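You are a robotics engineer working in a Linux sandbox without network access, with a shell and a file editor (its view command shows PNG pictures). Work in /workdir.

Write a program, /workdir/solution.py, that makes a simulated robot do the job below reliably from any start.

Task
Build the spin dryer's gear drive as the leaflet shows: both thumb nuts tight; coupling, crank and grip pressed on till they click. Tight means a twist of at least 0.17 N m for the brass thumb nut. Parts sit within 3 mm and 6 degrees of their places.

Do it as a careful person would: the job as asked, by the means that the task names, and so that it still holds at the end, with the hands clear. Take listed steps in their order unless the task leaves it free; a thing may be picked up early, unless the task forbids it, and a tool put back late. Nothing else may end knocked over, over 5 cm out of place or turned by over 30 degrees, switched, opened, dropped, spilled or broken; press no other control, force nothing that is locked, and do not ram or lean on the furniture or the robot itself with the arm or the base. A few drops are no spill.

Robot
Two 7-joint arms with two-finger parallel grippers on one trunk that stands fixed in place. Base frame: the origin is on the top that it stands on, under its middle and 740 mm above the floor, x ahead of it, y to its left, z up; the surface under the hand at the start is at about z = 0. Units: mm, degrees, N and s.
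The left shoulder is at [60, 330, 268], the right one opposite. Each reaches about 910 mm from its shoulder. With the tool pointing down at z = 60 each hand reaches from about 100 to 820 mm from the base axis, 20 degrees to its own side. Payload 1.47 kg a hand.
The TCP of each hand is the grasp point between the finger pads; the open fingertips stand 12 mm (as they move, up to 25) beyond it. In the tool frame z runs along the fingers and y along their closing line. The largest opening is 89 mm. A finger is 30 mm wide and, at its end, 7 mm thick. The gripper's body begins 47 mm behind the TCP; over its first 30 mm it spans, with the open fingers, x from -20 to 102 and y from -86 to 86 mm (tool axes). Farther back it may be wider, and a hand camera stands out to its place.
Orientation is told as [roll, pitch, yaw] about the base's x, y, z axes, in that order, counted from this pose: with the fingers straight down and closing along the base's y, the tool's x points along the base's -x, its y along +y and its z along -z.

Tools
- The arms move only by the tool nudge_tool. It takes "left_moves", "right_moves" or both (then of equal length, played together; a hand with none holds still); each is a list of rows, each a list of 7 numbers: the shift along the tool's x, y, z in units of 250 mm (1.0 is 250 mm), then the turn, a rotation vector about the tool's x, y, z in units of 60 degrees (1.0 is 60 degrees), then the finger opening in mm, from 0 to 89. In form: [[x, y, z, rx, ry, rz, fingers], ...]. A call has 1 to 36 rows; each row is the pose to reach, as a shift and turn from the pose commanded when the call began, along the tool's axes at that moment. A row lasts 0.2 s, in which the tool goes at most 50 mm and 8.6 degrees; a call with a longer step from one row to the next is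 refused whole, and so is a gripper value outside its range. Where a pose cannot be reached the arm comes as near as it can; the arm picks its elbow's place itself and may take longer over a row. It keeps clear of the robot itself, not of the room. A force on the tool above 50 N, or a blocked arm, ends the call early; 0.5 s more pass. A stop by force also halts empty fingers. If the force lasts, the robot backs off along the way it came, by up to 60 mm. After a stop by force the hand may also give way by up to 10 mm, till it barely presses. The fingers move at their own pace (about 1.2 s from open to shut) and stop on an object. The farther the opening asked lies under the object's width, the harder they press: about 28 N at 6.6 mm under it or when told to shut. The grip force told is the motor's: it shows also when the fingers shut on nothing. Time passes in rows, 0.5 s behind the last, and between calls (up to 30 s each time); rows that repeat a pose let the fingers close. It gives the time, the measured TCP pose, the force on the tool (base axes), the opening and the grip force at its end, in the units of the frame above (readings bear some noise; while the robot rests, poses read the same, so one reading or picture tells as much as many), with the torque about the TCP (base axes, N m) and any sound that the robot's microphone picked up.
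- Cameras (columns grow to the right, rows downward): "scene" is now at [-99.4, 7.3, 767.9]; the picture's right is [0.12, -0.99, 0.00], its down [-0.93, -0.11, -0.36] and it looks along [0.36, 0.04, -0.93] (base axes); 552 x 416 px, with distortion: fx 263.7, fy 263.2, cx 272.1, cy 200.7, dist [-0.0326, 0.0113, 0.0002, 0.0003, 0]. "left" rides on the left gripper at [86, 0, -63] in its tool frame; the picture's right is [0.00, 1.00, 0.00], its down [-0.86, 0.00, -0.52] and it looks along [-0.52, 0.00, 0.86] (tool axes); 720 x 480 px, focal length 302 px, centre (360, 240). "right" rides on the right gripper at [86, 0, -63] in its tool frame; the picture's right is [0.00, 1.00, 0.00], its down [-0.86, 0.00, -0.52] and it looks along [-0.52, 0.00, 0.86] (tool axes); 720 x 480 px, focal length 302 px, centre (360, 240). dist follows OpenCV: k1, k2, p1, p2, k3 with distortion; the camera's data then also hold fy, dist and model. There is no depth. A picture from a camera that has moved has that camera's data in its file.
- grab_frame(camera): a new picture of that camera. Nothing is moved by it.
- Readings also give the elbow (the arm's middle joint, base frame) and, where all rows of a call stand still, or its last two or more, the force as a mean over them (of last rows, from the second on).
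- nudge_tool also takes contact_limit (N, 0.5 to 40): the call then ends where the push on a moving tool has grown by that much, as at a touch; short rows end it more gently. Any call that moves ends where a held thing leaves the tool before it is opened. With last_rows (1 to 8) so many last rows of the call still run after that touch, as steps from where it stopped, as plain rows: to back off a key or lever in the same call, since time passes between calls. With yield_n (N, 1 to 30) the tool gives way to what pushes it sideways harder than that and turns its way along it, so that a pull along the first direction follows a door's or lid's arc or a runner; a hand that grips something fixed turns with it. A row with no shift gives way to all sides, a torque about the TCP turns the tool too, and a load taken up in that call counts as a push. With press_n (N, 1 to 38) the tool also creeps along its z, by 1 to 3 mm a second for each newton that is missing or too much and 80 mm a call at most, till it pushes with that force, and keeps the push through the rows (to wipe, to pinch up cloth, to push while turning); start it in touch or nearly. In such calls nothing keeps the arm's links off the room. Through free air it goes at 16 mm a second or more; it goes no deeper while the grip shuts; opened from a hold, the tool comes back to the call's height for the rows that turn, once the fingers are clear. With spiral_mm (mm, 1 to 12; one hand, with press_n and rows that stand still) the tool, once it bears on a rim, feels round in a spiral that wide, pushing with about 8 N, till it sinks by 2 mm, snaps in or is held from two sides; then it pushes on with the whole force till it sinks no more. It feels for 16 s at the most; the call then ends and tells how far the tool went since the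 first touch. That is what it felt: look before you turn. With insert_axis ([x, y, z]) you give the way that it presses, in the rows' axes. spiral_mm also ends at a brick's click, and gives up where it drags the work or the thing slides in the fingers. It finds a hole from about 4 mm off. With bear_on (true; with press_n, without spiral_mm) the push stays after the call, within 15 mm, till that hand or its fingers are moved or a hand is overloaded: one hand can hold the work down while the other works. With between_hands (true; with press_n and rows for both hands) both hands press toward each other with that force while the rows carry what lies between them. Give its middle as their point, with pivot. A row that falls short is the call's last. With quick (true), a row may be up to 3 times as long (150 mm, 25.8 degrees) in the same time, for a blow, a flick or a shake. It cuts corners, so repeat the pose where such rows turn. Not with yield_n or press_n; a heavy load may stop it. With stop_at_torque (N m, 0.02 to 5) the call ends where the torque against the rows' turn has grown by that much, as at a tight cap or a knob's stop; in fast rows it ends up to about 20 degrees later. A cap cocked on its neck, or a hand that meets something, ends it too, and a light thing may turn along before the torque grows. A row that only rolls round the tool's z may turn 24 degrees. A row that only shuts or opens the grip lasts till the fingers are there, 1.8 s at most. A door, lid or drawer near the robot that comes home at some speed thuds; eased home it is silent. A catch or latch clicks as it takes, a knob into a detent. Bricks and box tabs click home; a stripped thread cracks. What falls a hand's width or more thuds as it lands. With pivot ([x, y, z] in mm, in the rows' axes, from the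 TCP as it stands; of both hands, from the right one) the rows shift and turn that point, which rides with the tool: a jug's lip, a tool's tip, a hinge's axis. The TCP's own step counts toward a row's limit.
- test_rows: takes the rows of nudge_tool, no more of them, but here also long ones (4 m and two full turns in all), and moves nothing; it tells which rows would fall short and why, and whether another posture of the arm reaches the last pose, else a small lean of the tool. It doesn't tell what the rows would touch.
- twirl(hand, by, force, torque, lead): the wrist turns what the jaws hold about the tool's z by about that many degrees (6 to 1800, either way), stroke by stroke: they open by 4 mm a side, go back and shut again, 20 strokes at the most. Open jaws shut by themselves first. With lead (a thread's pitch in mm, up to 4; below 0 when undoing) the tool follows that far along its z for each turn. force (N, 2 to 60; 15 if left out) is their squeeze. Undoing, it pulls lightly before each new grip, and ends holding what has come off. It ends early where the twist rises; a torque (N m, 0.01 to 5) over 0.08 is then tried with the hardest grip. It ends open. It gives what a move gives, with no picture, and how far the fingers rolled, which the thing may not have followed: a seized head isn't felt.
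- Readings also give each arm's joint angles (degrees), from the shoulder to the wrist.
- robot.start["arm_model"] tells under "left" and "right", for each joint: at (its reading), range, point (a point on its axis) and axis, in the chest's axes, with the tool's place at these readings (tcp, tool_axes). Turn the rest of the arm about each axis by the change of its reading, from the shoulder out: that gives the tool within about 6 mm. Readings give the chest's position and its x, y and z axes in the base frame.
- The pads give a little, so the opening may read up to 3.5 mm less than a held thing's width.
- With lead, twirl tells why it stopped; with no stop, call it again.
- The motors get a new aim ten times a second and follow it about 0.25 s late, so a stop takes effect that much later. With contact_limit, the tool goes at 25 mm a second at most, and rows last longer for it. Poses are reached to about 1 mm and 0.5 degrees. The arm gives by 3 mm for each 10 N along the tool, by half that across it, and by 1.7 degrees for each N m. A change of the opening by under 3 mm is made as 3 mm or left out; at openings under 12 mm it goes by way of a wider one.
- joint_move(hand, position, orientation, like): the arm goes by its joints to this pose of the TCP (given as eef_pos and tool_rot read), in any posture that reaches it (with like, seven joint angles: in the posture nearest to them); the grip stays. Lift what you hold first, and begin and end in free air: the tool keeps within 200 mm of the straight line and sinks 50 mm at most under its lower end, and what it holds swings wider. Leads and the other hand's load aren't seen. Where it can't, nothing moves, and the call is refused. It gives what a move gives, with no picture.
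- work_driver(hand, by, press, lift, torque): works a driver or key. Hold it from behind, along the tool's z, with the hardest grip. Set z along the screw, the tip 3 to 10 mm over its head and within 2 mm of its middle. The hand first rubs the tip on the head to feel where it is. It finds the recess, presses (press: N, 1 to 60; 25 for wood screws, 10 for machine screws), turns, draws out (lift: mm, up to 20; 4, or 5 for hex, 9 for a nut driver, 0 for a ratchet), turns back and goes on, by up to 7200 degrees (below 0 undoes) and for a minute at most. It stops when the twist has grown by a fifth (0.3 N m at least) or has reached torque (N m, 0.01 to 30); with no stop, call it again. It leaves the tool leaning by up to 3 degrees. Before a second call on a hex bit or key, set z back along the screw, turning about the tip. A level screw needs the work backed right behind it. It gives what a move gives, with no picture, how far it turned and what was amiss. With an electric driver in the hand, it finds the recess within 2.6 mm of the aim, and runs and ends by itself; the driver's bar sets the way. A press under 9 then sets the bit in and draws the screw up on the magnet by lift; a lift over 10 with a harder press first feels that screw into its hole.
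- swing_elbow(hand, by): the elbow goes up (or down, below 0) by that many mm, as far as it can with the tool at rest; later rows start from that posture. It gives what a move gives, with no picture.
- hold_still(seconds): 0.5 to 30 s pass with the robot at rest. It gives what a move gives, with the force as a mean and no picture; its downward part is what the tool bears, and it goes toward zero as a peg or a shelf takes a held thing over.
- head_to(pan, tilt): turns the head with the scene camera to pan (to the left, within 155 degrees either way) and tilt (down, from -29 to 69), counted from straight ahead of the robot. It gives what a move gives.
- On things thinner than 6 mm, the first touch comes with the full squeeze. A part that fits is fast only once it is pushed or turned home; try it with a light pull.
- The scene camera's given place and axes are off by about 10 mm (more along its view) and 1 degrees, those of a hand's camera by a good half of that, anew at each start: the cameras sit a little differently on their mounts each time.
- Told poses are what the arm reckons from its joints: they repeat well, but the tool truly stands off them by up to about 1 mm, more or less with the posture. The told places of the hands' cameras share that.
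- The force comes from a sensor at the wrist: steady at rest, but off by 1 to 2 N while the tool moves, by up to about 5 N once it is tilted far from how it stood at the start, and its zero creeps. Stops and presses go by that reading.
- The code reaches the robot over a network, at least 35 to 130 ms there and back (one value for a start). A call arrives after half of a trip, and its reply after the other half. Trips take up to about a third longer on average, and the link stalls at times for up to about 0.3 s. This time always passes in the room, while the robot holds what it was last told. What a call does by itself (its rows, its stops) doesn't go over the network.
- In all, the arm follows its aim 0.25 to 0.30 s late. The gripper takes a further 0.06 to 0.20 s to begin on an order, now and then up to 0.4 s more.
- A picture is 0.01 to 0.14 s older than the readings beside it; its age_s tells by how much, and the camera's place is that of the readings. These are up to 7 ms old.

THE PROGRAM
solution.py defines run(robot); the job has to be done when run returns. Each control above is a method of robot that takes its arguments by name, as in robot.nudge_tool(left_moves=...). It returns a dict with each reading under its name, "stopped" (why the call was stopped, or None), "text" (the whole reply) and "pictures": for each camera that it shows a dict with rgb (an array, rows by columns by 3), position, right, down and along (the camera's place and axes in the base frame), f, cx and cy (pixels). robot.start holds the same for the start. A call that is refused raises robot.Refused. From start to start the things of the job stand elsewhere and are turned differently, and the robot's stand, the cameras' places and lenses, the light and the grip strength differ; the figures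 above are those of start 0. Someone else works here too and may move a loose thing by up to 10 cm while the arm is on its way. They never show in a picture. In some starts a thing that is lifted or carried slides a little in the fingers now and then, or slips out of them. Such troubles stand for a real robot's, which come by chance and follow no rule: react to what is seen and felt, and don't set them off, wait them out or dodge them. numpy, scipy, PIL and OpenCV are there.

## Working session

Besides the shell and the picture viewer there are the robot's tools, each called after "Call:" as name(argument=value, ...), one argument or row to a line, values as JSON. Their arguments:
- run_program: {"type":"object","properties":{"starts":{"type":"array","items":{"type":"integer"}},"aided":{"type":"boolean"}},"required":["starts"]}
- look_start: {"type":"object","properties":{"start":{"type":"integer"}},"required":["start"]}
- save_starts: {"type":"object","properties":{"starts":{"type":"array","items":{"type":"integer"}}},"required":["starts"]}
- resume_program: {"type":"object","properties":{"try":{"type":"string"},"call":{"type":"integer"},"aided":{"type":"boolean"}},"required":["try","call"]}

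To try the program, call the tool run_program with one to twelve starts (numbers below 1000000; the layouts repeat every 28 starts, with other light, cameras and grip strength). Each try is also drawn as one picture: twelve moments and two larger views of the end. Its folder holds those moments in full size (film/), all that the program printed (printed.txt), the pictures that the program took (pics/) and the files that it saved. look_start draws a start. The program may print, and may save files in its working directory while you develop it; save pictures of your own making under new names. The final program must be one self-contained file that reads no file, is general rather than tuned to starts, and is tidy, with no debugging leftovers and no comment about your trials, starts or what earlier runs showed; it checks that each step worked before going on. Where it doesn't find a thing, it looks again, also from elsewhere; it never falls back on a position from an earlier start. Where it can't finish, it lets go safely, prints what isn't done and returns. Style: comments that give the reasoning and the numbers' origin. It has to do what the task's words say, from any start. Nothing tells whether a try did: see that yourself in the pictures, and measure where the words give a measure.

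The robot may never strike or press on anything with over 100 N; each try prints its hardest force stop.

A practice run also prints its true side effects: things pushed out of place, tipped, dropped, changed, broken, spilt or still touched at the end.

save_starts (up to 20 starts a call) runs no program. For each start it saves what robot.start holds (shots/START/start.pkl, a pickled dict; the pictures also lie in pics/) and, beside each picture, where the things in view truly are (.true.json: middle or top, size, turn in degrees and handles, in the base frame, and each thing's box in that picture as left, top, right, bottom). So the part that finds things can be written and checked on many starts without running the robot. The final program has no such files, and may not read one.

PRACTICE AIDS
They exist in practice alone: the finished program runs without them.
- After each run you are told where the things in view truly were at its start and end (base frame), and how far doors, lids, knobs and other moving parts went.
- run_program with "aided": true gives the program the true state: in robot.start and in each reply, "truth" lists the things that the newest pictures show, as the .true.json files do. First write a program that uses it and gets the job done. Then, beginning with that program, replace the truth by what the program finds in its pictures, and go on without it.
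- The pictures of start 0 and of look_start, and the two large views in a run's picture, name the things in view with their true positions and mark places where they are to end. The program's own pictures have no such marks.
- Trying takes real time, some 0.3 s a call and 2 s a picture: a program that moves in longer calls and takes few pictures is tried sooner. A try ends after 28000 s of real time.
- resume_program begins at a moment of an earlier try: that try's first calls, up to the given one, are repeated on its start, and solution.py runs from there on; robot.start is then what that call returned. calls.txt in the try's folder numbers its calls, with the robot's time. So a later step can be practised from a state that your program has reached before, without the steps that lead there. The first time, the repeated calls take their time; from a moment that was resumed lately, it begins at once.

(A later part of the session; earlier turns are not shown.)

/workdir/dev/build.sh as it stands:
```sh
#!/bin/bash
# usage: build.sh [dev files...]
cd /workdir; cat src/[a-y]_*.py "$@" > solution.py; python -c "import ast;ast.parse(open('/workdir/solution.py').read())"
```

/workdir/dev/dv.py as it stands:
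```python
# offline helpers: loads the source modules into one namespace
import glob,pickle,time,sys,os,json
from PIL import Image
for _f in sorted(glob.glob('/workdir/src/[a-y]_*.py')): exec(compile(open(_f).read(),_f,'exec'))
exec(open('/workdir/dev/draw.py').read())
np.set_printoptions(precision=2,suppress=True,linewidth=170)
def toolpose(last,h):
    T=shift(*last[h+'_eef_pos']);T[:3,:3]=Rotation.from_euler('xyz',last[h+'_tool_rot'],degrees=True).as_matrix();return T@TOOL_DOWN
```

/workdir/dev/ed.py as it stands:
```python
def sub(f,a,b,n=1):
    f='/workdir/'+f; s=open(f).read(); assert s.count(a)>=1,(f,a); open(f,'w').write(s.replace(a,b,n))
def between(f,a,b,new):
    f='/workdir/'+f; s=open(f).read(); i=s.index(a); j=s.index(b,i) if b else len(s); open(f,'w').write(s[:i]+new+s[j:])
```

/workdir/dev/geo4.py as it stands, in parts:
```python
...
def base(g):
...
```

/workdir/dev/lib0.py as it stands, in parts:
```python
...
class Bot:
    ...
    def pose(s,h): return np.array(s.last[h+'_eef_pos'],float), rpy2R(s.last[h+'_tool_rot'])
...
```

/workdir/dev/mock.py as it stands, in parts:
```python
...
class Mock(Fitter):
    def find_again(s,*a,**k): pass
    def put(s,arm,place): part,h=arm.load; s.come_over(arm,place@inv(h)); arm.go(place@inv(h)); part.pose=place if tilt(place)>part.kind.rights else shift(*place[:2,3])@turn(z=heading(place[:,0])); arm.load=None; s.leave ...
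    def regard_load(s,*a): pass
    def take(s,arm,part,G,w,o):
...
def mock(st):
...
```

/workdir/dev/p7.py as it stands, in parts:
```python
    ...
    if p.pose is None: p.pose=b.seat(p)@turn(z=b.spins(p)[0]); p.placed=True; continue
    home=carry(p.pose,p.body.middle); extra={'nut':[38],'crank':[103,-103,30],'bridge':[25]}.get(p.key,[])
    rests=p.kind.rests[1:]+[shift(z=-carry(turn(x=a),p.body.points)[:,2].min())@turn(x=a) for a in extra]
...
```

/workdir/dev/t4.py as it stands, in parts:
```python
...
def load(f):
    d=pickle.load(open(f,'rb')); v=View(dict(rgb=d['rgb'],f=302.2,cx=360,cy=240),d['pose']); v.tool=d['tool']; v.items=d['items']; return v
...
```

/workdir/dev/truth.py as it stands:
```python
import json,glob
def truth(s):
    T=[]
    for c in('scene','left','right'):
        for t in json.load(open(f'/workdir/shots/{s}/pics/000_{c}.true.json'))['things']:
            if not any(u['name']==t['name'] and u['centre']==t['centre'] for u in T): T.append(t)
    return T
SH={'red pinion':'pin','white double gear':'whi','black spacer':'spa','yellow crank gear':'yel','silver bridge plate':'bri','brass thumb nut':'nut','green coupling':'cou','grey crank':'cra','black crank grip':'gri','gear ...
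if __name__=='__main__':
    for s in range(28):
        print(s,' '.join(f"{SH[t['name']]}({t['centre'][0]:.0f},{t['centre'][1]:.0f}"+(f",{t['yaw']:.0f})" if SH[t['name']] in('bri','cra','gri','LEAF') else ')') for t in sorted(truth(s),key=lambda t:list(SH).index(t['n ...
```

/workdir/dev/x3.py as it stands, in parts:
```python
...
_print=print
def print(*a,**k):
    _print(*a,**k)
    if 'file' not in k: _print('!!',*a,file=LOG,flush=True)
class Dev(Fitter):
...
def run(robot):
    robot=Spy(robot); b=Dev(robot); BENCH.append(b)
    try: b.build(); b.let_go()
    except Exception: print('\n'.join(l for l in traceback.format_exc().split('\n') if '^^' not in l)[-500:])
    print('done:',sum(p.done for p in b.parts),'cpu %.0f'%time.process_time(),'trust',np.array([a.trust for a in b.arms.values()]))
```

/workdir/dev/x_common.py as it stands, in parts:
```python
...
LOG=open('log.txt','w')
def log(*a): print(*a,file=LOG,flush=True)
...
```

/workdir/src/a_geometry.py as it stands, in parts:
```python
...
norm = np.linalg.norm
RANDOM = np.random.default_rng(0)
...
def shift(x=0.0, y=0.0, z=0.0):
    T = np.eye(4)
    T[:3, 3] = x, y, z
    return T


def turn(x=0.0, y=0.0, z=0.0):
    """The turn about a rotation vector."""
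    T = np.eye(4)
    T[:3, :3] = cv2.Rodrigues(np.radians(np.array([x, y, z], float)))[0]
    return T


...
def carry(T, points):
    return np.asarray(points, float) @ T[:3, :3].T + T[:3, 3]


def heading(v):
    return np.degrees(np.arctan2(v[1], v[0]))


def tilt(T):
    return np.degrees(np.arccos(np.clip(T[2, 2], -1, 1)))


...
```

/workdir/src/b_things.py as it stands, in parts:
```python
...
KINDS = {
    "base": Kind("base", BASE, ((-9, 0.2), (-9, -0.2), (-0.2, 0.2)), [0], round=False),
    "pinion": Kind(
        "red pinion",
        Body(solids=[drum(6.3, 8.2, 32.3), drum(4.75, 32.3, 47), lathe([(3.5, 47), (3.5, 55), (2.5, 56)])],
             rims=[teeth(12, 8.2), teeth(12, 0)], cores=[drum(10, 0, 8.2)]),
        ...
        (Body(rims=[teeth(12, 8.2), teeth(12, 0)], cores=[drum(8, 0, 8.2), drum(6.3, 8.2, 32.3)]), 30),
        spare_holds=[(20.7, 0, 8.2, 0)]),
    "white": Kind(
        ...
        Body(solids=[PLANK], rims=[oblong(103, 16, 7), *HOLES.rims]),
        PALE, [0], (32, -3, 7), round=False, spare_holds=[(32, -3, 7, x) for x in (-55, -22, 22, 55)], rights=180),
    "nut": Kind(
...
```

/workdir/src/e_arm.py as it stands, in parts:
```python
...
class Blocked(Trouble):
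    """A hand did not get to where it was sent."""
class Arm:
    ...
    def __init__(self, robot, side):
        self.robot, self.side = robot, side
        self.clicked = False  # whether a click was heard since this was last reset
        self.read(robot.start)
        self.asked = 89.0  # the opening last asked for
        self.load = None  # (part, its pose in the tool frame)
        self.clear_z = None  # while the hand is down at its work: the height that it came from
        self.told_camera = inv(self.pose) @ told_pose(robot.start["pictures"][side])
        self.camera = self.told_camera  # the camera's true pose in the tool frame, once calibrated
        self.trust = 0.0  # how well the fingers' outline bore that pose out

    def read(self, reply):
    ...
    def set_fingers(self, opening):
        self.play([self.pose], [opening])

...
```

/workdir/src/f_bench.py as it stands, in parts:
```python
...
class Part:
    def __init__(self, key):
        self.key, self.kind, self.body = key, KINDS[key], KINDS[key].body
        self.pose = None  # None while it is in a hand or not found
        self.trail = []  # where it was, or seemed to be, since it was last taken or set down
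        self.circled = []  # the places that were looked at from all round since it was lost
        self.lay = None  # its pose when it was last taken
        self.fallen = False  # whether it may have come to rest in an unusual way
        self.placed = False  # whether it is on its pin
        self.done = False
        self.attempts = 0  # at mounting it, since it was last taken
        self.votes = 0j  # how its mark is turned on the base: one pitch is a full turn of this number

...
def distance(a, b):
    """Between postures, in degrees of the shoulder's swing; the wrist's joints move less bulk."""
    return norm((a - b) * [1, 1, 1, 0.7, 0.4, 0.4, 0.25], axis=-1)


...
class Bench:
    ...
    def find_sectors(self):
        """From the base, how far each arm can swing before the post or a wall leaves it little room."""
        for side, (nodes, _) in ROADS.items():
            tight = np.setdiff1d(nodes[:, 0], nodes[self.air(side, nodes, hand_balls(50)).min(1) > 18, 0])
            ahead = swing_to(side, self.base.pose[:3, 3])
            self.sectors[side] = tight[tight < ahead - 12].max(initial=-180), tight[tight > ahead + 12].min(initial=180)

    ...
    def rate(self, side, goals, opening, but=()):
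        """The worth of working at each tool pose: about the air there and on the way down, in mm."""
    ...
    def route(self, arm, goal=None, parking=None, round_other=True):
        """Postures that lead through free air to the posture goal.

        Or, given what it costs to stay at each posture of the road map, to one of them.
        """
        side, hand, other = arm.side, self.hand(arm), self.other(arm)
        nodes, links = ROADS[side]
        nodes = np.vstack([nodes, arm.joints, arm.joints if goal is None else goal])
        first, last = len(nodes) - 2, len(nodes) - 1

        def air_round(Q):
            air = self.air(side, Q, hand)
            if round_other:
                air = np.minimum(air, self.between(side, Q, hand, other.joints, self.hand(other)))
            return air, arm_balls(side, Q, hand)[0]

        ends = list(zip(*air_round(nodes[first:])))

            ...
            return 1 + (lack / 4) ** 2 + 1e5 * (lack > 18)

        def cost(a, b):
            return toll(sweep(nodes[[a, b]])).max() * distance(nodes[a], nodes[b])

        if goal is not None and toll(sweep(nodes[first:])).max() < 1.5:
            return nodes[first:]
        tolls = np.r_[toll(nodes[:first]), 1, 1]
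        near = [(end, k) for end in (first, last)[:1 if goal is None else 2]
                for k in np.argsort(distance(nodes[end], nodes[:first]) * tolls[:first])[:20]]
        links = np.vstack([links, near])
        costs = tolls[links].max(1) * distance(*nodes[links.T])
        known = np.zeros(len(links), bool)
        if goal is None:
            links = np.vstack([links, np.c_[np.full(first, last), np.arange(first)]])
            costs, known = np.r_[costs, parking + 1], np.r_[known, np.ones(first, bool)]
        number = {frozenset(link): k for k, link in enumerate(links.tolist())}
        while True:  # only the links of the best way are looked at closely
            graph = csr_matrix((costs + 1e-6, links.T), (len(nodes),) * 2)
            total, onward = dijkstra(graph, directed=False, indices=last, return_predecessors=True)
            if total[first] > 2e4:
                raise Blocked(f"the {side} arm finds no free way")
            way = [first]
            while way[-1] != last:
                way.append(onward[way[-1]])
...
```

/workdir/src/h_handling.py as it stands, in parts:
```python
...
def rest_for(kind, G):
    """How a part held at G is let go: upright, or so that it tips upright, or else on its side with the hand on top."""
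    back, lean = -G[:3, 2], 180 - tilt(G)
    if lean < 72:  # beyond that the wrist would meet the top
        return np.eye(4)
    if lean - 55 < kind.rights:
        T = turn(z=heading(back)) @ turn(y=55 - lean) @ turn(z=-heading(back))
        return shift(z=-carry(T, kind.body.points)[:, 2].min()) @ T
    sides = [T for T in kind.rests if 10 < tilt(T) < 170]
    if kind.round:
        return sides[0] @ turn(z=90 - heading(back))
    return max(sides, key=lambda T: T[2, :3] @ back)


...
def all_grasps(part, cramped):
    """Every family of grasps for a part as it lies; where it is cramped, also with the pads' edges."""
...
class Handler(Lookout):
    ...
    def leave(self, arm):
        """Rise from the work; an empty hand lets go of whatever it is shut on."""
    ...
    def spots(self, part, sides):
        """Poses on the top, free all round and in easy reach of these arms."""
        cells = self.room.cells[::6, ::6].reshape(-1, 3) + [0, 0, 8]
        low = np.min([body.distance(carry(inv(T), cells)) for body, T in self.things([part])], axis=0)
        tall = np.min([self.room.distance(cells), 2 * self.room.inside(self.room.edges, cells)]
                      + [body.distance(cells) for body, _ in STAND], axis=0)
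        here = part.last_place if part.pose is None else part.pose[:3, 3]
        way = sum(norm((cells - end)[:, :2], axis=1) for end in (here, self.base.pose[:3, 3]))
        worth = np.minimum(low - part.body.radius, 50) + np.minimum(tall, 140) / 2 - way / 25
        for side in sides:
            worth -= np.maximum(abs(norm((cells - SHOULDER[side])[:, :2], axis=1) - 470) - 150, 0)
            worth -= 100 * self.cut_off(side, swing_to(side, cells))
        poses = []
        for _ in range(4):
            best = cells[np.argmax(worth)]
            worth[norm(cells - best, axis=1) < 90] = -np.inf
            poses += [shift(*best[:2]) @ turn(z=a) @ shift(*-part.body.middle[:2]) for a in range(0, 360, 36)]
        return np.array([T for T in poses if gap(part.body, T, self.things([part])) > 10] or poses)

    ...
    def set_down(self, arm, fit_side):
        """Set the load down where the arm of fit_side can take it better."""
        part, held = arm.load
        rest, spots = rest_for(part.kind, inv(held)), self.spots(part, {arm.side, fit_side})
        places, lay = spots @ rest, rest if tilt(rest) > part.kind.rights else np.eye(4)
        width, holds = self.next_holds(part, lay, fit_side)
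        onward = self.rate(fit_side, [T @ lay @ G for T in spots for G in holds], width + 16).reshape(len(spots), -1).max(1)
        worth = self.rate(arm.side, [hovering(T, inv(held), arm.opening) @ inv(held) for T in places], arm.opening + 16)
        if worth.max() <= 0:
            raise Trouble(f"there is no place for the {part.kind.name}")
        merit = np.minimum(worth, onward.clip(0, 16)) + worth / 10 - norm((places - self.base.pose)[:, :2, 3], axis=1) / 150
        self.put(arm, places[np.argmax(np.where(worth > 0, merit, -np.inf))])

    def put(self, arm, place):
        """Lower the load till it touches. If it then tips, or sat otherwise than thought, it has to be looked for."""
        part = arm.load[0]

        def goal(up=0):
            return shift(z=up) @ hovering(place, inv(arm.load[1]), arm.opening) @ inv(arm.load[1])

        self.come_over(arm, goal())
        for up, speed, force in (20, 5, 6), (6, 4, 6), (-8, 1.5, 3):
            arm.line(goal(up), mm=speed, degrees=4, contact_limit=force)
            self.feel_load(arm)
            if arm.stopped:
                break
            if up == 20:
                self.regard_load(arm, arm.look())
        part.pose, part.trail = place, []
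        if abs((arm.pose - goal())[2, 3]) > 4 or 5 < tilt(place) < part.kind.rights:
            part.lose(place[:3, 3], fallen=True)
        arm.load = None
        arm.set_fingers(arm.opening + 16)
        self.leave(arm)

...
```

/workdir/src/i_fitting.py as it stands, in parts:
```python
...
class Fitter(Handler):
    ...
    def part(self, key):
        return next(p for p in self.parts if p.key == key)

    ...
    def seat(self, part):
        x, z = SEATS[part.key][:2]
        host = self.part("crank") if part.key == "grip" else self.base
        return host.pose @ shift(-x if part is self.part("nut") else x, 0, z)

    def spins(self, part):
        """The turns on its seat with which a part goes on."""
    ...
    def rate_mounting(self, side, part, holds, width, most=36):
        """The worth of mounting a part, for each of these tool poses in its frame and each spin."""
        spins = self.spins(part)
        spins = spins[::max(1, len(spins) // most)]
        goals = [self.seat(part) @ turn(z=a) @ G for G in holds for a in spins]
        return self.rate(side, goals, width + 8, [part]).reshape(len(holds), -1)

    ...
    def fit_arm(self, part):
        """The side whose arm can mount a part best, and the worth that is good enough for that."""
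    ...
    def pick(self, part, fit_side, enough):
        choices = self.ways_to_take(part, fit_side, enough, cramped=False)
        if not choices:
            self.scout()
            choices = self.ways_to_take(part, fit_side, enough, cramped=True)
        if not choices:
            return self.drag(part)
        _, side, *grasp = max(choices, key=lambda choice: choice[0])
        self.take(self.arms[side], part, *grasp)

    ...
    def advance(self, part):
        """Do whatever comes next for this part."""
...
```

Call:
run_program(
  starts=[14,15],
)

```text
start 14: the program ran to its end; ended at 933 s after 454 calls; force stops 0; side effects: none; picture: runs/030_start14/film.png
truly, at the start (base frame, mm): red pinion middle [367.0, -220.0, 28.0], turned -158.0 degrees; white double gear middle [232.0, -25.0, 16.0], turned 18.0 degrees; black spacer middle [332.0, -389.0, 7.0], turned 160.0 degrees; yellow crank gear middle [367.0, -65.0, 31.0], turned -78.0 degrees; silver bridge plate middle [397.0, -538.0, 18.0], turned -100.0 degrees; brass thumb nut middle [155.0, -505.0, 7.0], turned 53.0 degrees; brass thumb nut middle [419.0, -275.0, 7.0], turned 7.0 degrees; green coupling middle [173.0, -254.0, 8.0], turned -79.0 degrees; grey crank middle [243.0, -496.0, 11.0], turned 31.0 degrees; black crank grip middle [184.0, -598.0, 11.0], turned -99.0 degrees; gear drive leaflet middle [589.0, -147.0, 133.0], turned -89.0 degrees; yellow spares bin middle [345.0, -829.0, 35.0], turned -95.0 degrees
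truly, at the end (base frame, mm): red pinion middle [282.0, -300.0, 40.0], turned 140.0 degrees; white double gear middle [282.0, -266.0, 28.0], turned 81.0 degrees; yellow crank gear middle [281.0, -229.0, 54.0], turned 146.0 degrees; silver bridge plate middle [282.0, -259.0, 48.0], turned -89.0 degrees; brass thumb nut middle [282.0, -348.0, 58.0], turned -92.0 degrees; brass thumb nut middle [281.0, -172.0, 58.0], turned -132.0 degrees; green coupling middle [282.0, -300.0, 67.0], turned 152.0 degrees; grey crank middle [281.0, -197.0, 92.0], turned -89.0 degrees; black crank grip middle [281.0, -165.0, 103.0], turned 126.0 degrees; gear drive leaflet middle [589.0, -147.0, 133.0], turned -89.0 degrees; bridge rest middle [397.0, -541.0, 7.0], turned -100.0 degrees
The gear drive is built.

start 15: the program ran to its end; ended at 1003 s after 460 calls; force stops 0; side effects: none; picture: runs/030_start15/film.png
truly, at the start (base frame, mm): red pinion middle [60.0, -65.0, 28.0], turned 105.0 degrees; white double gear middle [155.0, -41.0, 16.0], turned -80.0 degrees; black spacer middle [185.0, 128.0, 7.0], turned 46.0 degrees; yellow crank gear middle [237.0, 48.0, 31.0], turned -58.0 degrees; silver bridge plate middle [308.0, -445.0, 18.0], turned -94.0 degrees; brass thumb nut middle [333.0, -267.0, 7.0], turned 125.0 degrees; brass thumb nut middle [222.0, -345.0, 7.0], turned -7.0 degrees; green coupling middle [151.0, -133.0, 8.0], turned 123.0 degrees; grey crank middle [37.0, -147.0, 11.0], turned -117.0 degrees; black crank grip middle [335.0, -165.0, 11.0], turned -149.0 degrees; gear drive leaflet middle [513.0, -247.0, 133.0], turned -99.0 degrees; bridge rest middle [308.0, -448.0, 7.0], turned -94.0 degrees; yellow spares bin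 middle [259.0, -736.0, 35.0], turned -99.0 degrees; yellow spares bin middle [480.0, -733.0, 35.0], turned -93.0 degrees
truly, at the end (base frame, mm): white double gear middle [242.0, -170.0, 28.0], turned -174.0 degrees; yellow crank gear middle [245.0, -132.0, 54.0], turned -157.0 degrees; silver bridge plate middle [242.0, -162.0, 48.0], turned -94.0 degrees; brass thumb nut middle [249.0, -75.0, 58.0], turned -44.0 degrees; brass thumb nut middle [236.0, -251.0, 58.0], turned -67.0 degrees; green coupling middle [239.0, -202.0, 67.0], turned 5.0 degrees; grey crank middle [248.0, -100.0, 92.0], turned -96.0 degrees; black crank grip middle [252.0, -68.0, 103.0], turned -154.0 degrees; yellow spares bin middle [553.0, 365.0, 35.0], turned -96.0 degrees; gear drive leaflet middle [513.0, -247.0, 133.0], turned -99.0 degrees; yellow spares bin middle [335.0, 392.0, 35.0], turned -91.0 degrees; bridge rest middle [309.0, -448.0, 7.0], turned -93.0 degrees
the left arm did not get there: stopped (left hand): the held thing left the tool; the commanded pose is now the measured one
the grey crank slipped out of the fingers
The gear drive is built.
```

```bash
cd /workdir && cat > dev/p8.py <<'E'
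exec(open('/workdir/dev/mock.py').read())
b=mock(6); b.find_sectors()
for key,R in (('pinion',KINDS['pinion'].rests[1]),('white',KINDS['white'].rests[1]),('yellow',KINDS['yellow'].rests[1])):
    p=b.part(key); p.fallen=True; p.pose=shift(*p.pose[:2,3])@R
    for w,H,D in all_grasps(p,False):
        print(key,w,' '.join('%.0f:%.1f(r%.0f)'%(180-tilt(G),d,tilt(rest_for(p.kind,G))) for G,d in list(zip(H,D))[:len(H)//2]))
p=b.part('bridge'); p.fallen=True
for a in (0,12,25,45,70,90):
    p.pose=shift(300,0,0)@shift(z=-carry(turn(x=a),p.body.points)[:,2].min())@turn(x=a)
    print('bridge',a,[(w,len(H)) for w,H,D in all_grasps(p,False)])
for a in (5,12,25,45):
    p.pose=shift(300,0,0)@shift(z=-carry(turn(y=a),p.body.points)[:,2].min())@turn(y=a)
    print('bridge pitch',a,[(w,len(H)) for w,H,D in all_grasps(p,False)])
E
OMP_NUM_THREADS=1 python dev/p8.py
```

```text
pinion 12.6 84:21.0(r98) 91:19.9(r98) 98:21.6(r98)
pinion 20.7 77:18.0(r98) 84:18.0(r98) 91:18.0(r98) 98:18.0(r98) 106:18.0(r98) 112:18.0(r98) 120:18.0(r98) 126:18.0(r98) 134:18.0(r98) 140:18.0(r98) 148:18.0(r98) 154:18.0(r98)
white 51 87:8.4(r32) 94:9.8(r39) 101:11.2(r46) 108:18.0(r129) 115:18.0(r129) 122:18.0(r129) 129:18.0(r129) 136:18.0(r129) 143:18.0(r129) 150:18.0(r129) 157:18.0(r129) 164:18.0(r129) 171:18.0(r129)
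yellow 13.8 78:11.0(r23) 85:9.3(r30) 92:11.1(r37) 99:21.3(r113) 106:22.6(r113) 106:22.6(r113)
yellow 57 71:3.7(r0) 78:6.7(r23) 85:8.1(r30) 92:9.5(r37) 99:18.0(r113) 106:18.0(r113) 113:18.0(r113) 120:18.0(r113) 127:18.0(r113) 134:18.0(r113) 141:18.0(r113) 148:18.0(r113)
bridge 0 [(32, 8), (32, 8), (32, 8), (32, 8), (32, 8)]
bridge 12 []
bridge 25 []
bridge 45 []
bridge 70 [(np.float64(7.0), 6)]
bridge 90 [(np.float64(7.0), 6)]
bridge pitch 5 [(32, 8), (32, 8), (32, 8), (32, 8), (32, 8)]
bridge pitch 12 [(32, 31), (32, 31), (32, 31), (32, 31), (32, 30)]
bridge pitch 25 [(32, 32), (32, 35), (32, 34), (32, 31), (32, 29)]
bridge pitch 45 [(32, 36), (32, 31), (32, 31), (32, 29), (32, 25)]
```

```bash
cd /workdir && python - <<'E'
exec(open('dev/ed.py').read())
sub('src/b_things.py',"spare_holds=[(20.7, 0, 8.2, 0)]),","spare_holds=[(12.6, 8.2, 32, 0), (20.7, 0, 8.2, 0)], rights=18),")
E
OMP_NUM_THREADS=1 python dev/p8.py | head -3; ls runs/028_start16 | head -80; grep -v "^#" runs/028_start16/log.txt | cut -c1-200 | sed -n 20,80p
```

```text
pinion 12.6 84:21.0(r98) 91:19.9(r98) 98:21.6(r98)
pinion 12.6 77:22.2(r98) 84:19.1(r98) 91:19.5(r98) 98:20.7(r98) 106:22.1(r98) 106:22.1(r98)
pinion 20.7 77:18.0(r98) 84:18.0(r98) 91:18.0(r98) 98:18.0(r98) 106:18.0(r98) 112:18.0(r98) 120:18.0(r98) 126:18.0(r98) 134:18.0(r98) 140:18.0(r98) 148:18.0(r98) 154:18.0(r98)
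042_pinion_seen.pkl
042_pinion_seen.png
044_pinion_seen.pkl
044_pinion_seen.png
048_pinion_shut.pkl
048_pinion_shut.png
057_pinion_load.pkl
057_pinion_load.png
066_pinion_seen.pkl
066_pinion_seen.png
068_pinion_seen.pkl
068_pinion_seen.png
072_pinion_shut.pkl
072_pinion_shut.png
079_pinion_load.pkl
079_pinion_load.png
085_pinion_after.pkl
085_pinion_after.png
095_white_seen.pkl
095_white_seen.png
097_white_seen.pkl
097_white_seen.png
101_white_shut.pkl
101_white_shut.png
104_white_load.pkl
104_white_load.png
110_white_after.pkl
110_white_after.png
113_spacer_seen.pkl
113_spacer_seen.png
115_spacer_seen.pkl
115_spacer_seen.png
119_spacer_shut.pkl
119_spacer_shut.png
128_spacer_load.pkl
128_spacer_load.png
140_spacer_seen.pkl
140_spacer_seen.png
142_spacer_seen.pkl
142_spacer_seen.png
146_spacer_shut.pkl
146_spacer_shut.png
154_spacer_free.pkl
154_spacer_free.png
157_spacer_seen.pkl
157_spacer_seen.png
159_spacer_seen.pkl
159_spacer_seen.png
163_spacer_shut.pkl
163_spacer_shut.png
167_spacer_load.pkl
167_spacer_load.png
174_spacer_seen.pkl
174_spacer_seen.png
176_spacer_seen.pkl
176_spacer_seen.png
180_spacer_shut.pkl
180_spacer_shut.png
183_spacer_load.pkl
183_spacer_load.png
190_spacer_seen.pkl
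190_spacer_seen.png
192_spacer_seen.pkl
192_spacer_seen.png
202_spacer_free.pkl
202_spacer_free.png
205_spacer_seen.pkl
205_spacer_seen.png
207_spacer_seen.pkl
207_spacer_seen.png
211_spacer_shut.pkl
211_spacer_shut.png
214_spacer_load.pkl
214_spacer_load.png
221_spacer_seen.pkl
221_spacer_seen.png
223_spacer_seen.pkl
223_spacer_seen.png
227_spacer_shut.pkl
227_spacer_shut.png
TAKE white right [ 0.   0.  47.2] lean 0 rate 23.2 cpu 41
  seen white [193.1 153.2   0. ] y3.8 t0.0 d [0.3 0.8] m0.72 TRUTH d[-0.9 -0.8  0. ] y-171.0 t0 z[0.0, 32.0]
  seen white [193.2 153.5   0. ] y3.9 t0.0 d [0.1 0.2] m0.60 TRUTH d[-0.8 -0.5  0. ] y-171.0 t0 z[0.0, 32.0]
  held [ 0.  -0.  47.6] m0.69 TRUTH d[ -0.6  -0.8 -80. ] y-170.0 t0 z[80.0, 112.0]
MOUNT white spin 354 rate 17.7
  load [ 0.  -0.  47.6] [-0.  0. -0.] m0.70 TRUTH d[ 0.1 -0.4 -0.5] y131.0 t0 z[57.0, 89.0]
  base [215.5 -54.   -0. ] y-49.5 t0.0 m0.57 pinion:-0(0.25)
  insert to z 59.6
  gap -0.3 side [-0.9  1. ]
  base [215.  -53.7  -0.3] y-49.6 t0.0 m0.57 pinion:1(0.49)
  INSPECT white [-0.3 -0.3 -0.4] y-5.3 t0.0 m0.72 TRUTH d[-1.2 -0.6 -0.7] y131.0 t0 z[12.0, 44.0]
TAKE spacer right [ 6.3 -6.3 30.9] lean 45 rate 22.8 cpu 46
  seen spacer [ 86.4 208.7  -0. ] y-0.2 t0.0 d [-2.4 -1. ] m0.78 TRUTH d[-0.6 -0.3 -0.6] y27.0 t0 z[0.0, 13.0]
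  seen spacer [ 86.9 208.9  -0. ] y-0.3 t0.0 d [0.4 0.2] m0.79 TRUTH d[-0.1 -0.1 -0.6] y27.0 t0 z[0.0, 13.0]
  held [-15.9   0.1  28.6] m0.70 TRUTH d[-20.2  19.7 -68.6] y27.0 t0 z[68.0, 81.0]
SETDOWN spacer left
  load [-17.1   0.   29.8] [ 0. -0. -0.] m0.75 TRUTH d[ 0.5  0.  -1.8] y-44.0 t0 z[20.0, 33.0]
TAKE spacer left [-3.5 -6.1 28.9] lean 0 rate 17.9 cpu 49
  seen spacer [-330.6  119.6    0. ] y-71.8 t0.0 d [-0.6 -0.4] m0.74 TRUTH d[-0.6 -0.4 -0.6] y-44.0 t0 z[0.0, 13.0]
  seen spacer [-330.8  119.8    0. ] y-71.9 t0.0 d [-0.2  0.2] m0.58 TRUTH d[-0.8 -0.2 -0.6] y-44.0 t0 z[0.0, 13.0]
  held [ 7.1  0.1 29.6] m0.49 TRUTH d[  0.1   0.1 -78.6] y-45.0 t0 z[78.0, 91.0]
MOUNT spacer spin 300 rate 10.4
!! the left arm did not get there: stopped (left hand): the held thing left the tool; the commanded pose is now the measured one
!! the black spacer slipped out of the fingers
CIRCLE [-34.  98. 280.]
  FREE spacer 0.76 [-77.9 185.8   7. ] y-74.6 t91.9 on base [-372.3  -67.6    7.3] y-25.0 t91.9 TRUTH d[-0.2 -0.2 -2.2] y99.0 t90 z[-3.0, 21.0] 1s
TAKE spacer left [-21.7   6.2   7.6] lean 78 rate 14.7 cpu 54
  seen spacer [-76.  186.6   7. ] y-75.1 t91.9 d [2.  0.7] m0.81 TRUTH d[ 1.7  0.6 -2.2] y99.0 t90 z[-3.0, 21.0]
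  seen spacer [-74.5 186.5   7. ] y-75.5 t91.9 d [ 1.5 -0.1] m0.65 TRUTH d[ 3.2  0.6 -2.2] y99.0 t90 z[-3.0, 21.0]
  held [-2.8 -0.  24.1] m0.62 TRUTH d[ 13.5   1.3 -81.2] y98.0 t90 z[76.0, 100.0]
SETDOWN spacer left
  load [-2.8 -0.  24.1] [-0.  0.  0.] m0.71 TRUTH d[ 3.3  1.  -2.1] y111.0 t92 z[20.0, 45.0]
TAKE spacer left [-20.5   5.9  13.2] lean 76 rate 25.6 cpu 57
  seen spacer [-334.5  123.8    9. ] y-72.7 t90.0 d [-4.5  3.8] m0.64 TRUTH d[ 0.4 -0.1  0. ] y-72.0 t90 z[-1.0, 19.0]
  seen spacer [-334.3  123.8    9. ] y-72.6 t90.0 d [0.2 0.1] m0.60 TRUTH d[ 0.6 -0.1  0. ] y-72.0 t90 z[-1.0, 19.0]
  held [-7.6  0.2 24.6] m0.47 TRUTH d[  8.6   3.7 -77. ] y-71.0 t90 z[76.0, 96.0]
SETDOWN spacer left
  load [-6.   0.  24.6] [ 0.  12.5  0. ] m0.64 TRUTH d[-1.4 -0.8  0.7] y-70.0 t90 z[19.0, 39.0]
TAKE spacer left [-20.5   5.9  13.2] lean 76 rate 25.6 cpu 59
  seen spacer [-326.4  120.8    9. ] y-71.4 t90.0 d [3.6 0.8] m0.64 TRUTH d[-0.5 -0.2  0. ] y-71.0 t90 z[-1.0, 19.0]
  seen spacer [-325.9  121.     9. ] y-70.7 t90.0 d [0.5 0.2] m0.59 TRUTH d[ 0.  -0.1  0. ] y-71.0 t90 z[-1.0, 19.0]
!! the black spacer slipped out of the fingers
CIRCLE [-346.  114.   92.]
  FREE spacer 0.30 [-225.3   79.6    7.2] y-39.2 t89.1 on base [-387.  -248.7    7.5] y10.3 t89.1 TRUTH d[ 0.8  0.6 -1.7] y-38.0 t90 z[-4.0, 22.0] 2s
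TAKE spacer left [ -5.7 -24.6   6.4] lean 90 rate 25.5 cpu 63
  seen spacer [-224.5   78.2    7.2] y-38.3 t89.1 d [ 0.8 -1.5] m0.90 TRUTH d[ 1.5 -0.8 -1.7] y-38.0 t90 z[-4.0, 22.0]
  seen spacer [-222.6   76.6    7.2] y-38.0 t89.1 d [ 1.9 -1.6] m0.64 TRUTH d[ 3.3 -2.4 -1.7] y-38.0 t90 z[-4.0, 22.0]
  held [ 0.2 -6.2 25.4] m0.75 TRUTH d[ 16.1 -11.9 -77.7] y-38.0 t90 z[72.0, 98.0]
SETDOWN spacer left
  load [ 1.3 -6.2 24.1] [-0.   6.2 -0. ] m0.99 TRUTH d[-0.8  1.5 -1.2] y105.0 t89 z[20.0, 44.0]
TAKE spacer left [ -4.8 -20.8  13.2] lean 76 rate 25.6 cpu 65
  seen spacer [-330.8  123.6    9. ] y107.3 t90.0 d [-0.8  3.6] m0.65 TRUTH d[ 0.1 -0.3  0. ] y-72.0 t90 z[-1.0, 19.0]
  seen spacer [-330.6  123.8    9. ] y107.3 t90.0 d [0.1 0.2] m0.62 TRUTH d[ 0.3 -0.1  0. ] y-72.0 t90 z[-1.0, 19.0]
  held [-7.9  0.1 23.6] m0.41 TRUTH d[ 10.1   3.  -78. ] y-72.0 t90 z[77.0, 98.0]
SETDOWN spacer left
  load [-6.1 -0.  23.7] [-0.  12.7 -0. ] m0.65 TRUTH d[-1.  -0.8  1. ] y-71.0 t90 z[19.0, 39.0]
TAKE spacer left [ -4.7 -20.8  13.2] lean 76 rate 25.6 cpu 67
  seen spacer [-326.6  121.7    9. ] y108.3 t90.0 d [3.4 1.7] m0.63 TRUTH d[ 0.3 -0.3  0. ] y-71.0 t90 z[-2.0, 20.0]
  seen spacer [-326.3  121.4    9. ] y108.3 t90.0 d [ 0.3 -0.3] m0.61 TRUTH d[ 0.7 -0.6  0. ] y-71.0 t90 z[-2.0, 20.0]
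  held [-7.4  0.4 24.3] m0.41 TRUTH d[  9.4   2.6 -78. ] y-70.0 t90 z[76.0, 98.0]
SETDOWN spacer left
```

```bash
cd /workdir && python - <<'E'
exec(open('dev/ed.py').read())
sub('src/b_things.py',"spare_holds=[(12.6, 8.2, 32, 0), (20.7, 0, 8.2, 0)], rights=18),","spare_holds=[(12.6, 8.2, 32, 0), (20.7, 0, 8.2, 0)], rights=17),")
sub('src/h_handling.py','''    if lean - 55 < kind.rights:
        T = turn(z=heading(back)) @ turn(y=55 - lean) @ turn(z=-heading(back))
''','''    if lean < 72 + kind.rights:
        T = turn(z=heading(back)) @ turn(y=-min(lean - 55, kind.rights)) @ turn(z=-heading(back))
''')
sub('src/h_handling.py',"rest if tilt(rest) > part.kind.rights else np.eye(4)","rest if tilt(rest) > 60 else np.eye(4)")
sub('src/h_handling.py',"5 < tilt(place) < part.kind.rights","5 < tilt(place) < 60")
sub('src/b_things.py',"rights=180","rights=50")
sub('dev/mock.py',"tilt(place)>part.kind.rights","tilt(place)>60")
E
cat > dev/p9.py <<'E'
exec(open('/workdir/dev/mock.py').read())
def show(T): return f'{T[:3,3].round(0)} y{heading(T[:,0]):.0f} t{tilt(T):.0f}'
st=int(sys.argv[1]); b=mock(st); b.find_sectors(); rng=np.random.default_rng(st)
for p in b.parts[:4]: p.pose=b.seat(p)@turn(z=b.spins(p)[0]); p.placed=True
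p=b.part('bridge'); p.pose=b.spots(p,['left','right'])[3]; p.fallen=True
print('base',show(b.base.pose),b.fit_arm(p))
for k in range(6):
    if p.pose is not None:
        print(show(p.pose)); 
        for side in b.arms:
            w,H,D=all_grasps(p,False)[0]
            print(side,[(round(180-tilt(G)),G[:3,3].round(0).tolist()) for G in H][::4],b.rate(side,p.pose@H,w+16,[p]).round(0),b.rate_mounting(side,p,H,w,6).max(1).round(0))
    b.advance(p); print(OUT[-1:])
    if p.done: break
E
OMP_NUM_THREADS=1 python dev/p8.py | head -6;  OMP_NUM_THREADS=1 python dev/p9.py 6
```

```text
pinion 12.6 84:8.4(r17) 91:19.9(r98) 98:21.6(r98)
pinion 12.6 77:9.6(r17) 84:6.5(r17) 91:19.5(r98) 98:20.7(r98) 106:22.1(r98)
pinion 20.7 77:6.5(r17) 84:6.3(r17) 91:18.0(r98) 98:18.0(r98) 106:18.0(r98) 112:18.0(r98) 120:18.0(r98) 126:18.0(r98) 134:18.0(r98) 140:18.0(r98) 148:18.0(r98)
white 51 87:8.4(r32) 94:9.8(r39) 101:11.2(r46) 108:11.4(r47) 115:11.4(r47) 122:18.0(r129) 129:18.0(r129) 136:18.0(r129) 143:18.0(r129) 150:18.0(r129) 157:18.0(r129) 164:18.0(r129)
yellow 13.8 78:11.0(r23) 85:9.3(r30) 92:11.1(r37) 99:12.9(r38) 106:14.3(r38)
yellow 57 71:3.7(r0) 78:6.7(r23) 85:8.1(r30) 92:9.5(r37) 99:9.6(r38) 106:9.6(r38) 113:18.0(r113) 120:18.0(r113) 127:18.0(r113) 134:18.0(r113) 141:18.0(r113)
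base [306. -55.   0.] y-76 t0 ('left', 8)
[360. 210.   0.] y108 t0
left [(0, [0.0, 0.0, 27.0]), (0, [0.0, 0.0, 27.0])] [  0. -20.   5.   8.   0.   5. -20. -27.] [10.  5.  8.  7. 23. 26.  5.  5.]
right [(0, [0.0, 0.0, 27.0]), (0, [0.0, 0.0, 27.0])] [   0.  -20.    2. -999.    0.    2.  -20.  -27.] [20. 26. 16. 25. 20. 16. 20. 10.]
['r24']
['r24']
[360. 210.   0.] y180 t0
left [(0, [0.0, 0.0, 27.0]), (0, [0.0, 0.0, 27.0])] [ -33.  -68.   -9. -999.    3.    3.  -68. -999.] [10.  5.  8.  7. 23. 26.  5.  5.]
right [(0, [0.0, 0.0, 27.0]), (0, [0.0, 0.0, 27.0])] [ -33.  -68.   -9.   15.    6.   15.  -68. -999.] [20. 26. 16. 25. 20. 16. 20. 10.]
['r25']
['r25']
[360. 210.   0.] y180 t0
left [(0, [0.0, 0.0, 27.0]), (0, [0.0, 0.0, 27.0])] [ -33.  -68.   -9. -999.    3.    3.  -68. -999.] [10.  5.  8.  7. 23. 26.  5.  5.]
right [(0, [0.0, 0.0, 27.0]), (0, [0.0, 0.0, 27.0])] [ -33.  -68.   -9.   15.    6.   15.  -68. -999.] [20. 26. 16. 25. 20. 16. 20. 10.]
['r25']
['r25']
```

```bash
cd /workdir && python - <<'E'
exec(open('dev/ed.py').read())
sub('src/h_handling.py','''        worth = np.minimum(low - part.body.radius, 50) + np.minimum(tall, 140) / 2 - way / 25
''','''        worth = np.minimum(low - min(part.body.radius, 40), 50) + np.minimum(tall, 140) / 2 - way / 25
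        for at in part.stations[1:]:  # if it has been moved in vain, other places get their turn
            worth -= 25 * (norm(cells - at, axis=1) < 70)
''')
sub('src/h_handling.py','''        part.pose, part.trail = place, []
''','''        part.pose, part.trail, part.stations = place, [], part.stations + [place[:3, 3]]
''')
sub('src/f_bench.py','''        self.circled = []  #''','''        self.stations = []  # where it has been set down
        self.circled = []  #''')
sub('src/i_fitting.py','''        _, side, *grasp = max(choices, key=lambda choice: choice[0])
''','''        whim = 4 * np.clip(len(part.stations) - 2, 0, 3)  # if it has been moved in vain, other grasps get their turn
        _, side, *grasp = max(choices, key=lambda choice: choice[0] + whim * RANDOM.random())
''')
sub('dev/mock.py',"arm.load=None; s.leave(arm)\n    def regard","arm.load=None; part.stations=part.stations+[place[:3,3]]; s.leave(arm)\n    def regard")
sub('dev/p7.py',"p.fallen=True;","p.fallen=True; p.stations=[];")
E
export OMP_NUM_THREADS=1; (timeout 550 python dev/p7.py 6 > /tmp/a6 2>&1 &) ; timeout 550 python dev/p7.py 16 > /tmp/a16 2>&1; sleep 20; cat /tmp/a6 /tmp/a16
```

```text
6 pinion 98 r11/42 r14 M17 
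6 white 129 r3/171 l16/101 l25 M22 
6 spacer 90 r26/55 l26 M10 
6 yellow 113 l24/85 l20 M23 
6 bridge 0 r13 M20 
6 bridge 25 DRAGl[18. 30.] DRAGl[ 0. 35.] DRAGl[ 9. 34.] DRAGr[ 0. 35.] DRAGr[18. 30.] DRAGr[25. 25.] DRAGr[25. 25.] DRAGr[-25. -25.] DRAGr[25. 25.] DRAGr[-25. -25.] FAIL
6 nut 90 l15/34 r22 M14 s168 
6 nut 180 l25/117 r26/55 r26 M14 s168 
6 nut 38 l22/25 r22 M14 s168 
6 nut 90 r8/48 r14 M13 s168 
6 nut 180 l24/124 l13/62 l20 M16 s168 
6 nut 38 l19/38 l24 M16 s168 
6 coupling 90 l26/62 l20 M26 
6 coupling 180 l23/152 l13/62 l20 M26 
6 crank 90 l24/97 l26/55 l13 M26 
6 crank 0 r12 M25 
6 crank 103 l13/90 l26/55 l13 M26 
6 crank 103 r16/103 r17/41 l14 M26 
6 crank 30 l26 l16 M26 
6 grip 0 l22/25 r23 M26 
6 grip 180 l24/124 r26/62 r26 M26 
16 pinion 98 r15/77 r18 M16 
16 white 129 r25/122 l21/108 l22 M19 
16 spacer 90 l18/55 l20 M9 
16 yellow 113 l26/141 l19/99 l23 M21 
16 bridge 0 l26/25 l20 M21 
16 bridge 25 DRAGr[-25. -25.] DRAGl[  9. -34.] DRAGl[-18.  30.] DRAGl[-30.  17.] DRAGl[ 25. -25.] DRAGl[ 25. -25.] DRAGl[ 30. -18.] DRAGl[ 18. -30.] DRAGl[ 25. -25.] DRAGl[  9. -34.] FAIL
16 nut 90 r8/69 r13 M13 s168 
16 nut 180 l17/152 l26/139 l26/55 r15 M13 s168 
16 nut 38 r26/10 l25 M13 s168 
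16 nut 90 r26/125 l26/55 l26 M16 s168 
16 nut 180 l26/117 l18/69 r24/25 l17 M16 s168 
16 nut 38 r10/38 l17 M16 s168 
16 coupling 90 r11/69 r16 M22 
16 coupling 180 l26/145 l13/62 l20 M24 
16 crank 90 l26/90 r23/55 r12 M25 
16 crank 0 l26 M25 
16 crank 103 l13/90 r23/55 r12 M25 
16 crank 103 l13/90 r24/62 r19 M25 
16 crank 30 l21/23 l26 M25 
16 grip 0 l18 M14 
16 grip 180 l22/110 r13/62 r21 M26 
```

```bash
cd /workdir && sed -i "s/,'bridge':\[25\]//" dev/p7.py; export OMP_NUM_THREADS=1; (timeout 550 python dev/p7.py 1 > /tmp/a6 2>&1 &) ; timeout 550 python dev/p7.py 13 > /tmp/a16 2>&1; sleep 30; cut -c1-250 /tmp/a6 /tmp/a16
```

```text
1 pinion 98 r26/84 r26 M16 
1 white 129 l15/87 r18 M18 
1 spacer 90 r26/83 r26/69 l14 M13 
1 yellow 113 l19/99 r18 M21 
1 bridge 0 r15 M20 
1 nut 90 r22/69 r14 M13 s168 
1 nut 180 r26/152 r26/62 r14 M13 s168 
1 nut 38 r22 r14 M13 s168 
1 nut 90 r26/69 r16 M13 s168 
1 nut 180 r26/152 r26/55 r21 M13 s168 
1 nut 38 r22/52 r16 M13 s168 
1 coupling 90 r7/69 r19 M23 
1 coupling 180 r26/152 r25/69 r19 M23 
1 crank 90 r17/90 r22/62 r19 M25 
1 crank 0 r19/25 r16 M25 
1 crank 103 l14/40 r15 M25 
1 crank 103 l12/90 r26/55 r16 M25 
1 crank 30 r17/12 r16 M25 
1 grip 0 r16 M26 
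1 grip 180 r26/152 r23/69 r23 M26 
13 pinion 98 l26/77 r15 M13 
13 white 129 r26/164 r26/164 l26/94 r26 M15 
13 spacer 90 l17/55 l20 M15 
13 yellow 113 l26/85 l23 M26 
13 bridge 0 r13 M16 
13 nut 90 r22/55 r15 M13 s168 
13 nut 180 r25/152 r26/62 r26 M13 s168 
13 nut 38 r25 r15 M13 s168 
13 nut 90 r12/69 r13 M8 s168 
13 nut 180 r11/159 l15/55 r15 M8 s168 
13 nut 38 r10/73 r26/69 r15 M8 s168 
13 coupling 90 l25/90 l22/55 l20 M26 
13 coupling 180 r13/145 r26/69 r26 M15 
13 crank 90 r13/69 r15 M19 
13 crank 0 r17 M19 
13 crank 103 r22/90 r18/55 r15 M19 
13 crank 103 r25/90 l19/41 r14 M19 
13 crank 30 r26 r15 M19 
13 grip 0 r5/45 r15 M25 
13 grip 180 r9/145 r12/62 r18 M25 
```

```bash
cd /workdir && python - <<'E'
exec(open('dev/ed.py').read())
sub('src/e_arm.py','''        self.clear_z = None  # while''','''        self.came_from = self.joints  # the posture in which its last leg through the room began
        self.clear_z = None  # while''')
sub('src/f_bench.py','''        nodes = np.vstack([nodes, arm.joints, arm.joints if goal is None else goal])
        first, last = len(nodes) - 2, len(nodes) - 1
''','''        back, first, last = len(nodes) + np.arange(3)  # the way back may be the only one out of a corner
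        nodes = np.vstack([nodes, arm.came_from, arm.joints, arm.joints if goal is None else goal])
''')
sub('src/f_bench.py','''        near = [(end, k) for end in (first, last)[:1 if goal is None else 2]
                for k in np.argsort(distance(nodes[end], nodes[:first]) * tolls[:first])[:20]]
        links = np.vstack([links, near])
''','''        near = [(end, k) for end in (back, first, last)[:2 if goal is None else 3]
                for k in np.argsort(distance(nodes[end], nodes[:back]) * tolls[:back])[:20]]
        links = np.vstack([links, near, (back, first)])
''')
sub('src/f_bench.py','''            links = np.vstack([links, np.c_[np.full(first, last), np.arange(first)]])
            costs, known = np.r_[costs, parking + 1], np.r_[known, np.ones(first, bool)]
''','''            links = np.vstack([links, np.c_[np.full(back, last), np.arange(back)]])
            costs, known = np.r_[costs, parking + 1], np.r_[known, np.ones(back, bool)]
''')
sub('dev/x3.py','''def print(*a,**k):
    _print(*a,**k)
    if 'file' not in k: _print('!!',*a,file=LOG,flush=True)''','''def print(*a,**k):
    if 'file' in k: _print(*a,**k)
    else: _print('!!',*a,file=LOG,flush=True)''')
sub('dev/x3.py',"    except Exception: print('\\n'","    except Exception: _print('\\n'")
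sub('dev/x3.py',"    print('done:',sum(p.done for p in b.parts),'cpu %.0f'%time.process_time(),'trust',np.array([a.trust for a in b.arms.values()]))","    _print('done:',sum(p.done for p in b.parts),'troubles',getattr(b,'troubles',0),'cpu %.0f'%time.process_time())")
E
cat > dev/x5.py <<'E'

# lets parts fall on purpose, to practise the recovery
CAP=60
class Dev(Dev):
    def __init__(s,robot):
        super().__init__(robot); s.rng=np.random.default_rng(int(robot.start['pictures']['scene']['rgb'].sum())%100000)
        s.stage={p:s.rng.choice(['rise','mid','mid','over','entry','no']) for p in s.parts}
    def fumble(s,arm,stage):
        if arm.load and s.stage[arm.load[0]]==stage:
            s.stage[arm.load[0]]='no'; log('FUMBLE',arm.load[0].key,stage,arm.pose[:3,3].round())
            arm.set_fingers(arm.opening+8); arm.set_fingers(0); raise Blocked('the held thing left the tool')
    def follow(s,arm,route):
        s.fumble(arm,'rise')
        if arm.load and s.stage[arm.load[0]]=='mid':
            k=s.rng.integers(1,len(route)); super().follow(arm,[*route[:k],route[k-1]+(route[k]-route[k-1])*s.rng.uniform(.2,.9)]); s.fumble(arm,'mid')
        super().follow(arm,route); s.fumble(arm,'over')
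    def regard_load(s,arm,view):
        s.fumble(arm,'entry'); return super().regard_load(arm,view)
E
dev/build.sh dev/x_common.py dev/x3.py dev/x5.py && cd /tmp && python -c "exec(open('/workdir/solution.py').read())" && cd /workdir && dev/p4.sh 13 16 24 17
```

```text
13 |pi r15 M13 |wh r15 M15 |sp l19 M15 |ye l26 M26 |br r14 M16 |nu r22/25 r15 M13 s168 |nu r13/25 r13 M8 s168 |co l24 M26 |cr r26/55 r15 M19 |gr DRAGr[35.  0.] r16/125 l20/55 r15 M25 45s
16 |pi r20/25 l26 M20 |wh r23 M18 |sp r19/45 l26 M9 |ye r20 M21 |br r17 M20 |nu r12 M13 s168 |nu r12 M12 s168 |co r16 M22 |cr l26/90 r24/62 r19 M25 |gr l23/20 r18 M26 43s
17 |pi r15 M11 |wh r24/25 r17 M12 |sp l12 M9 |ye r17 M14 |br r14 M12 |nu r11 M10 s168 |nu r12 M8 s168 |co DRAGr[18. 30.] l10/45 r17 M13 |cr r26/69 r21 M15 |gr r22/55 r16 M20 43s
24 r11/104 <gr |pi r23 M16 |wh r26/25 r19 M18 |sp l26 M9 |ye r24 M21 |br l25/25 l18 M21 |nu r16 M14 s168 |nu l15 M16 s168 |co l23 M25 |cr r15/55 l16 M25 |gr r26/62 r26 M26 48s
```

```bash
cd /workdir && tail -15 solution.py | cut -c1-160 && ls runs | tail -4 && df -h /workdir | tail -1
```

```text
class Dev(Dev):
    def __init__(s,robot):
        super().__init__(robot); s.rng=np.random.default_rng(int(robot.start['pictures']['scene']['rgb'].sum())%100000)
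        s.stage={p:s.rng.choice(['rise','mid','mid','over','entry','no']) for p in s.parts}
    def fumble(s,arm,stage):
        if arm.load and s.stage[arm.load[0]]==stage:
            s.stage[arm.load[0]]='no'; log('FUMBLE',arm.load[0].key,stage,arm.pose[:3,3].round())
            arm.set_fingers(arm.opening+8); arm.set_fingers(0); raise Blocked('the held thing left the tool')
    def follow(s,arm,route):
        s.fumble(arm,'rise')
        if arm.load and s.stage[arm.load[0]]=='mid':
            k=s.rng.integers(1,len(route)); super().follow(arm,[*route[:k],route[k-1]+(route[k]-route[k-1])*s.rng.uniform(.2,.9)]); s.fumble(arm,'mid')
        super().follow(arm,route); s.fumble(arm,'over')
    def regard_load(s,arm,view):
        s.fumble(arm,'entry'); return super().regard_load(arm,view)
028_start9
029_start10
030_start14
030_start15
/dev/vda        252G  4.1G   78G   5% /
```

```bash
cd /workdir && dev/build.sh dev/x_common.py dev/x3.py && cd /tmp && python -c "exec(open('/workdir/solution.py').read())" && echo ok
```

```text
ok
```

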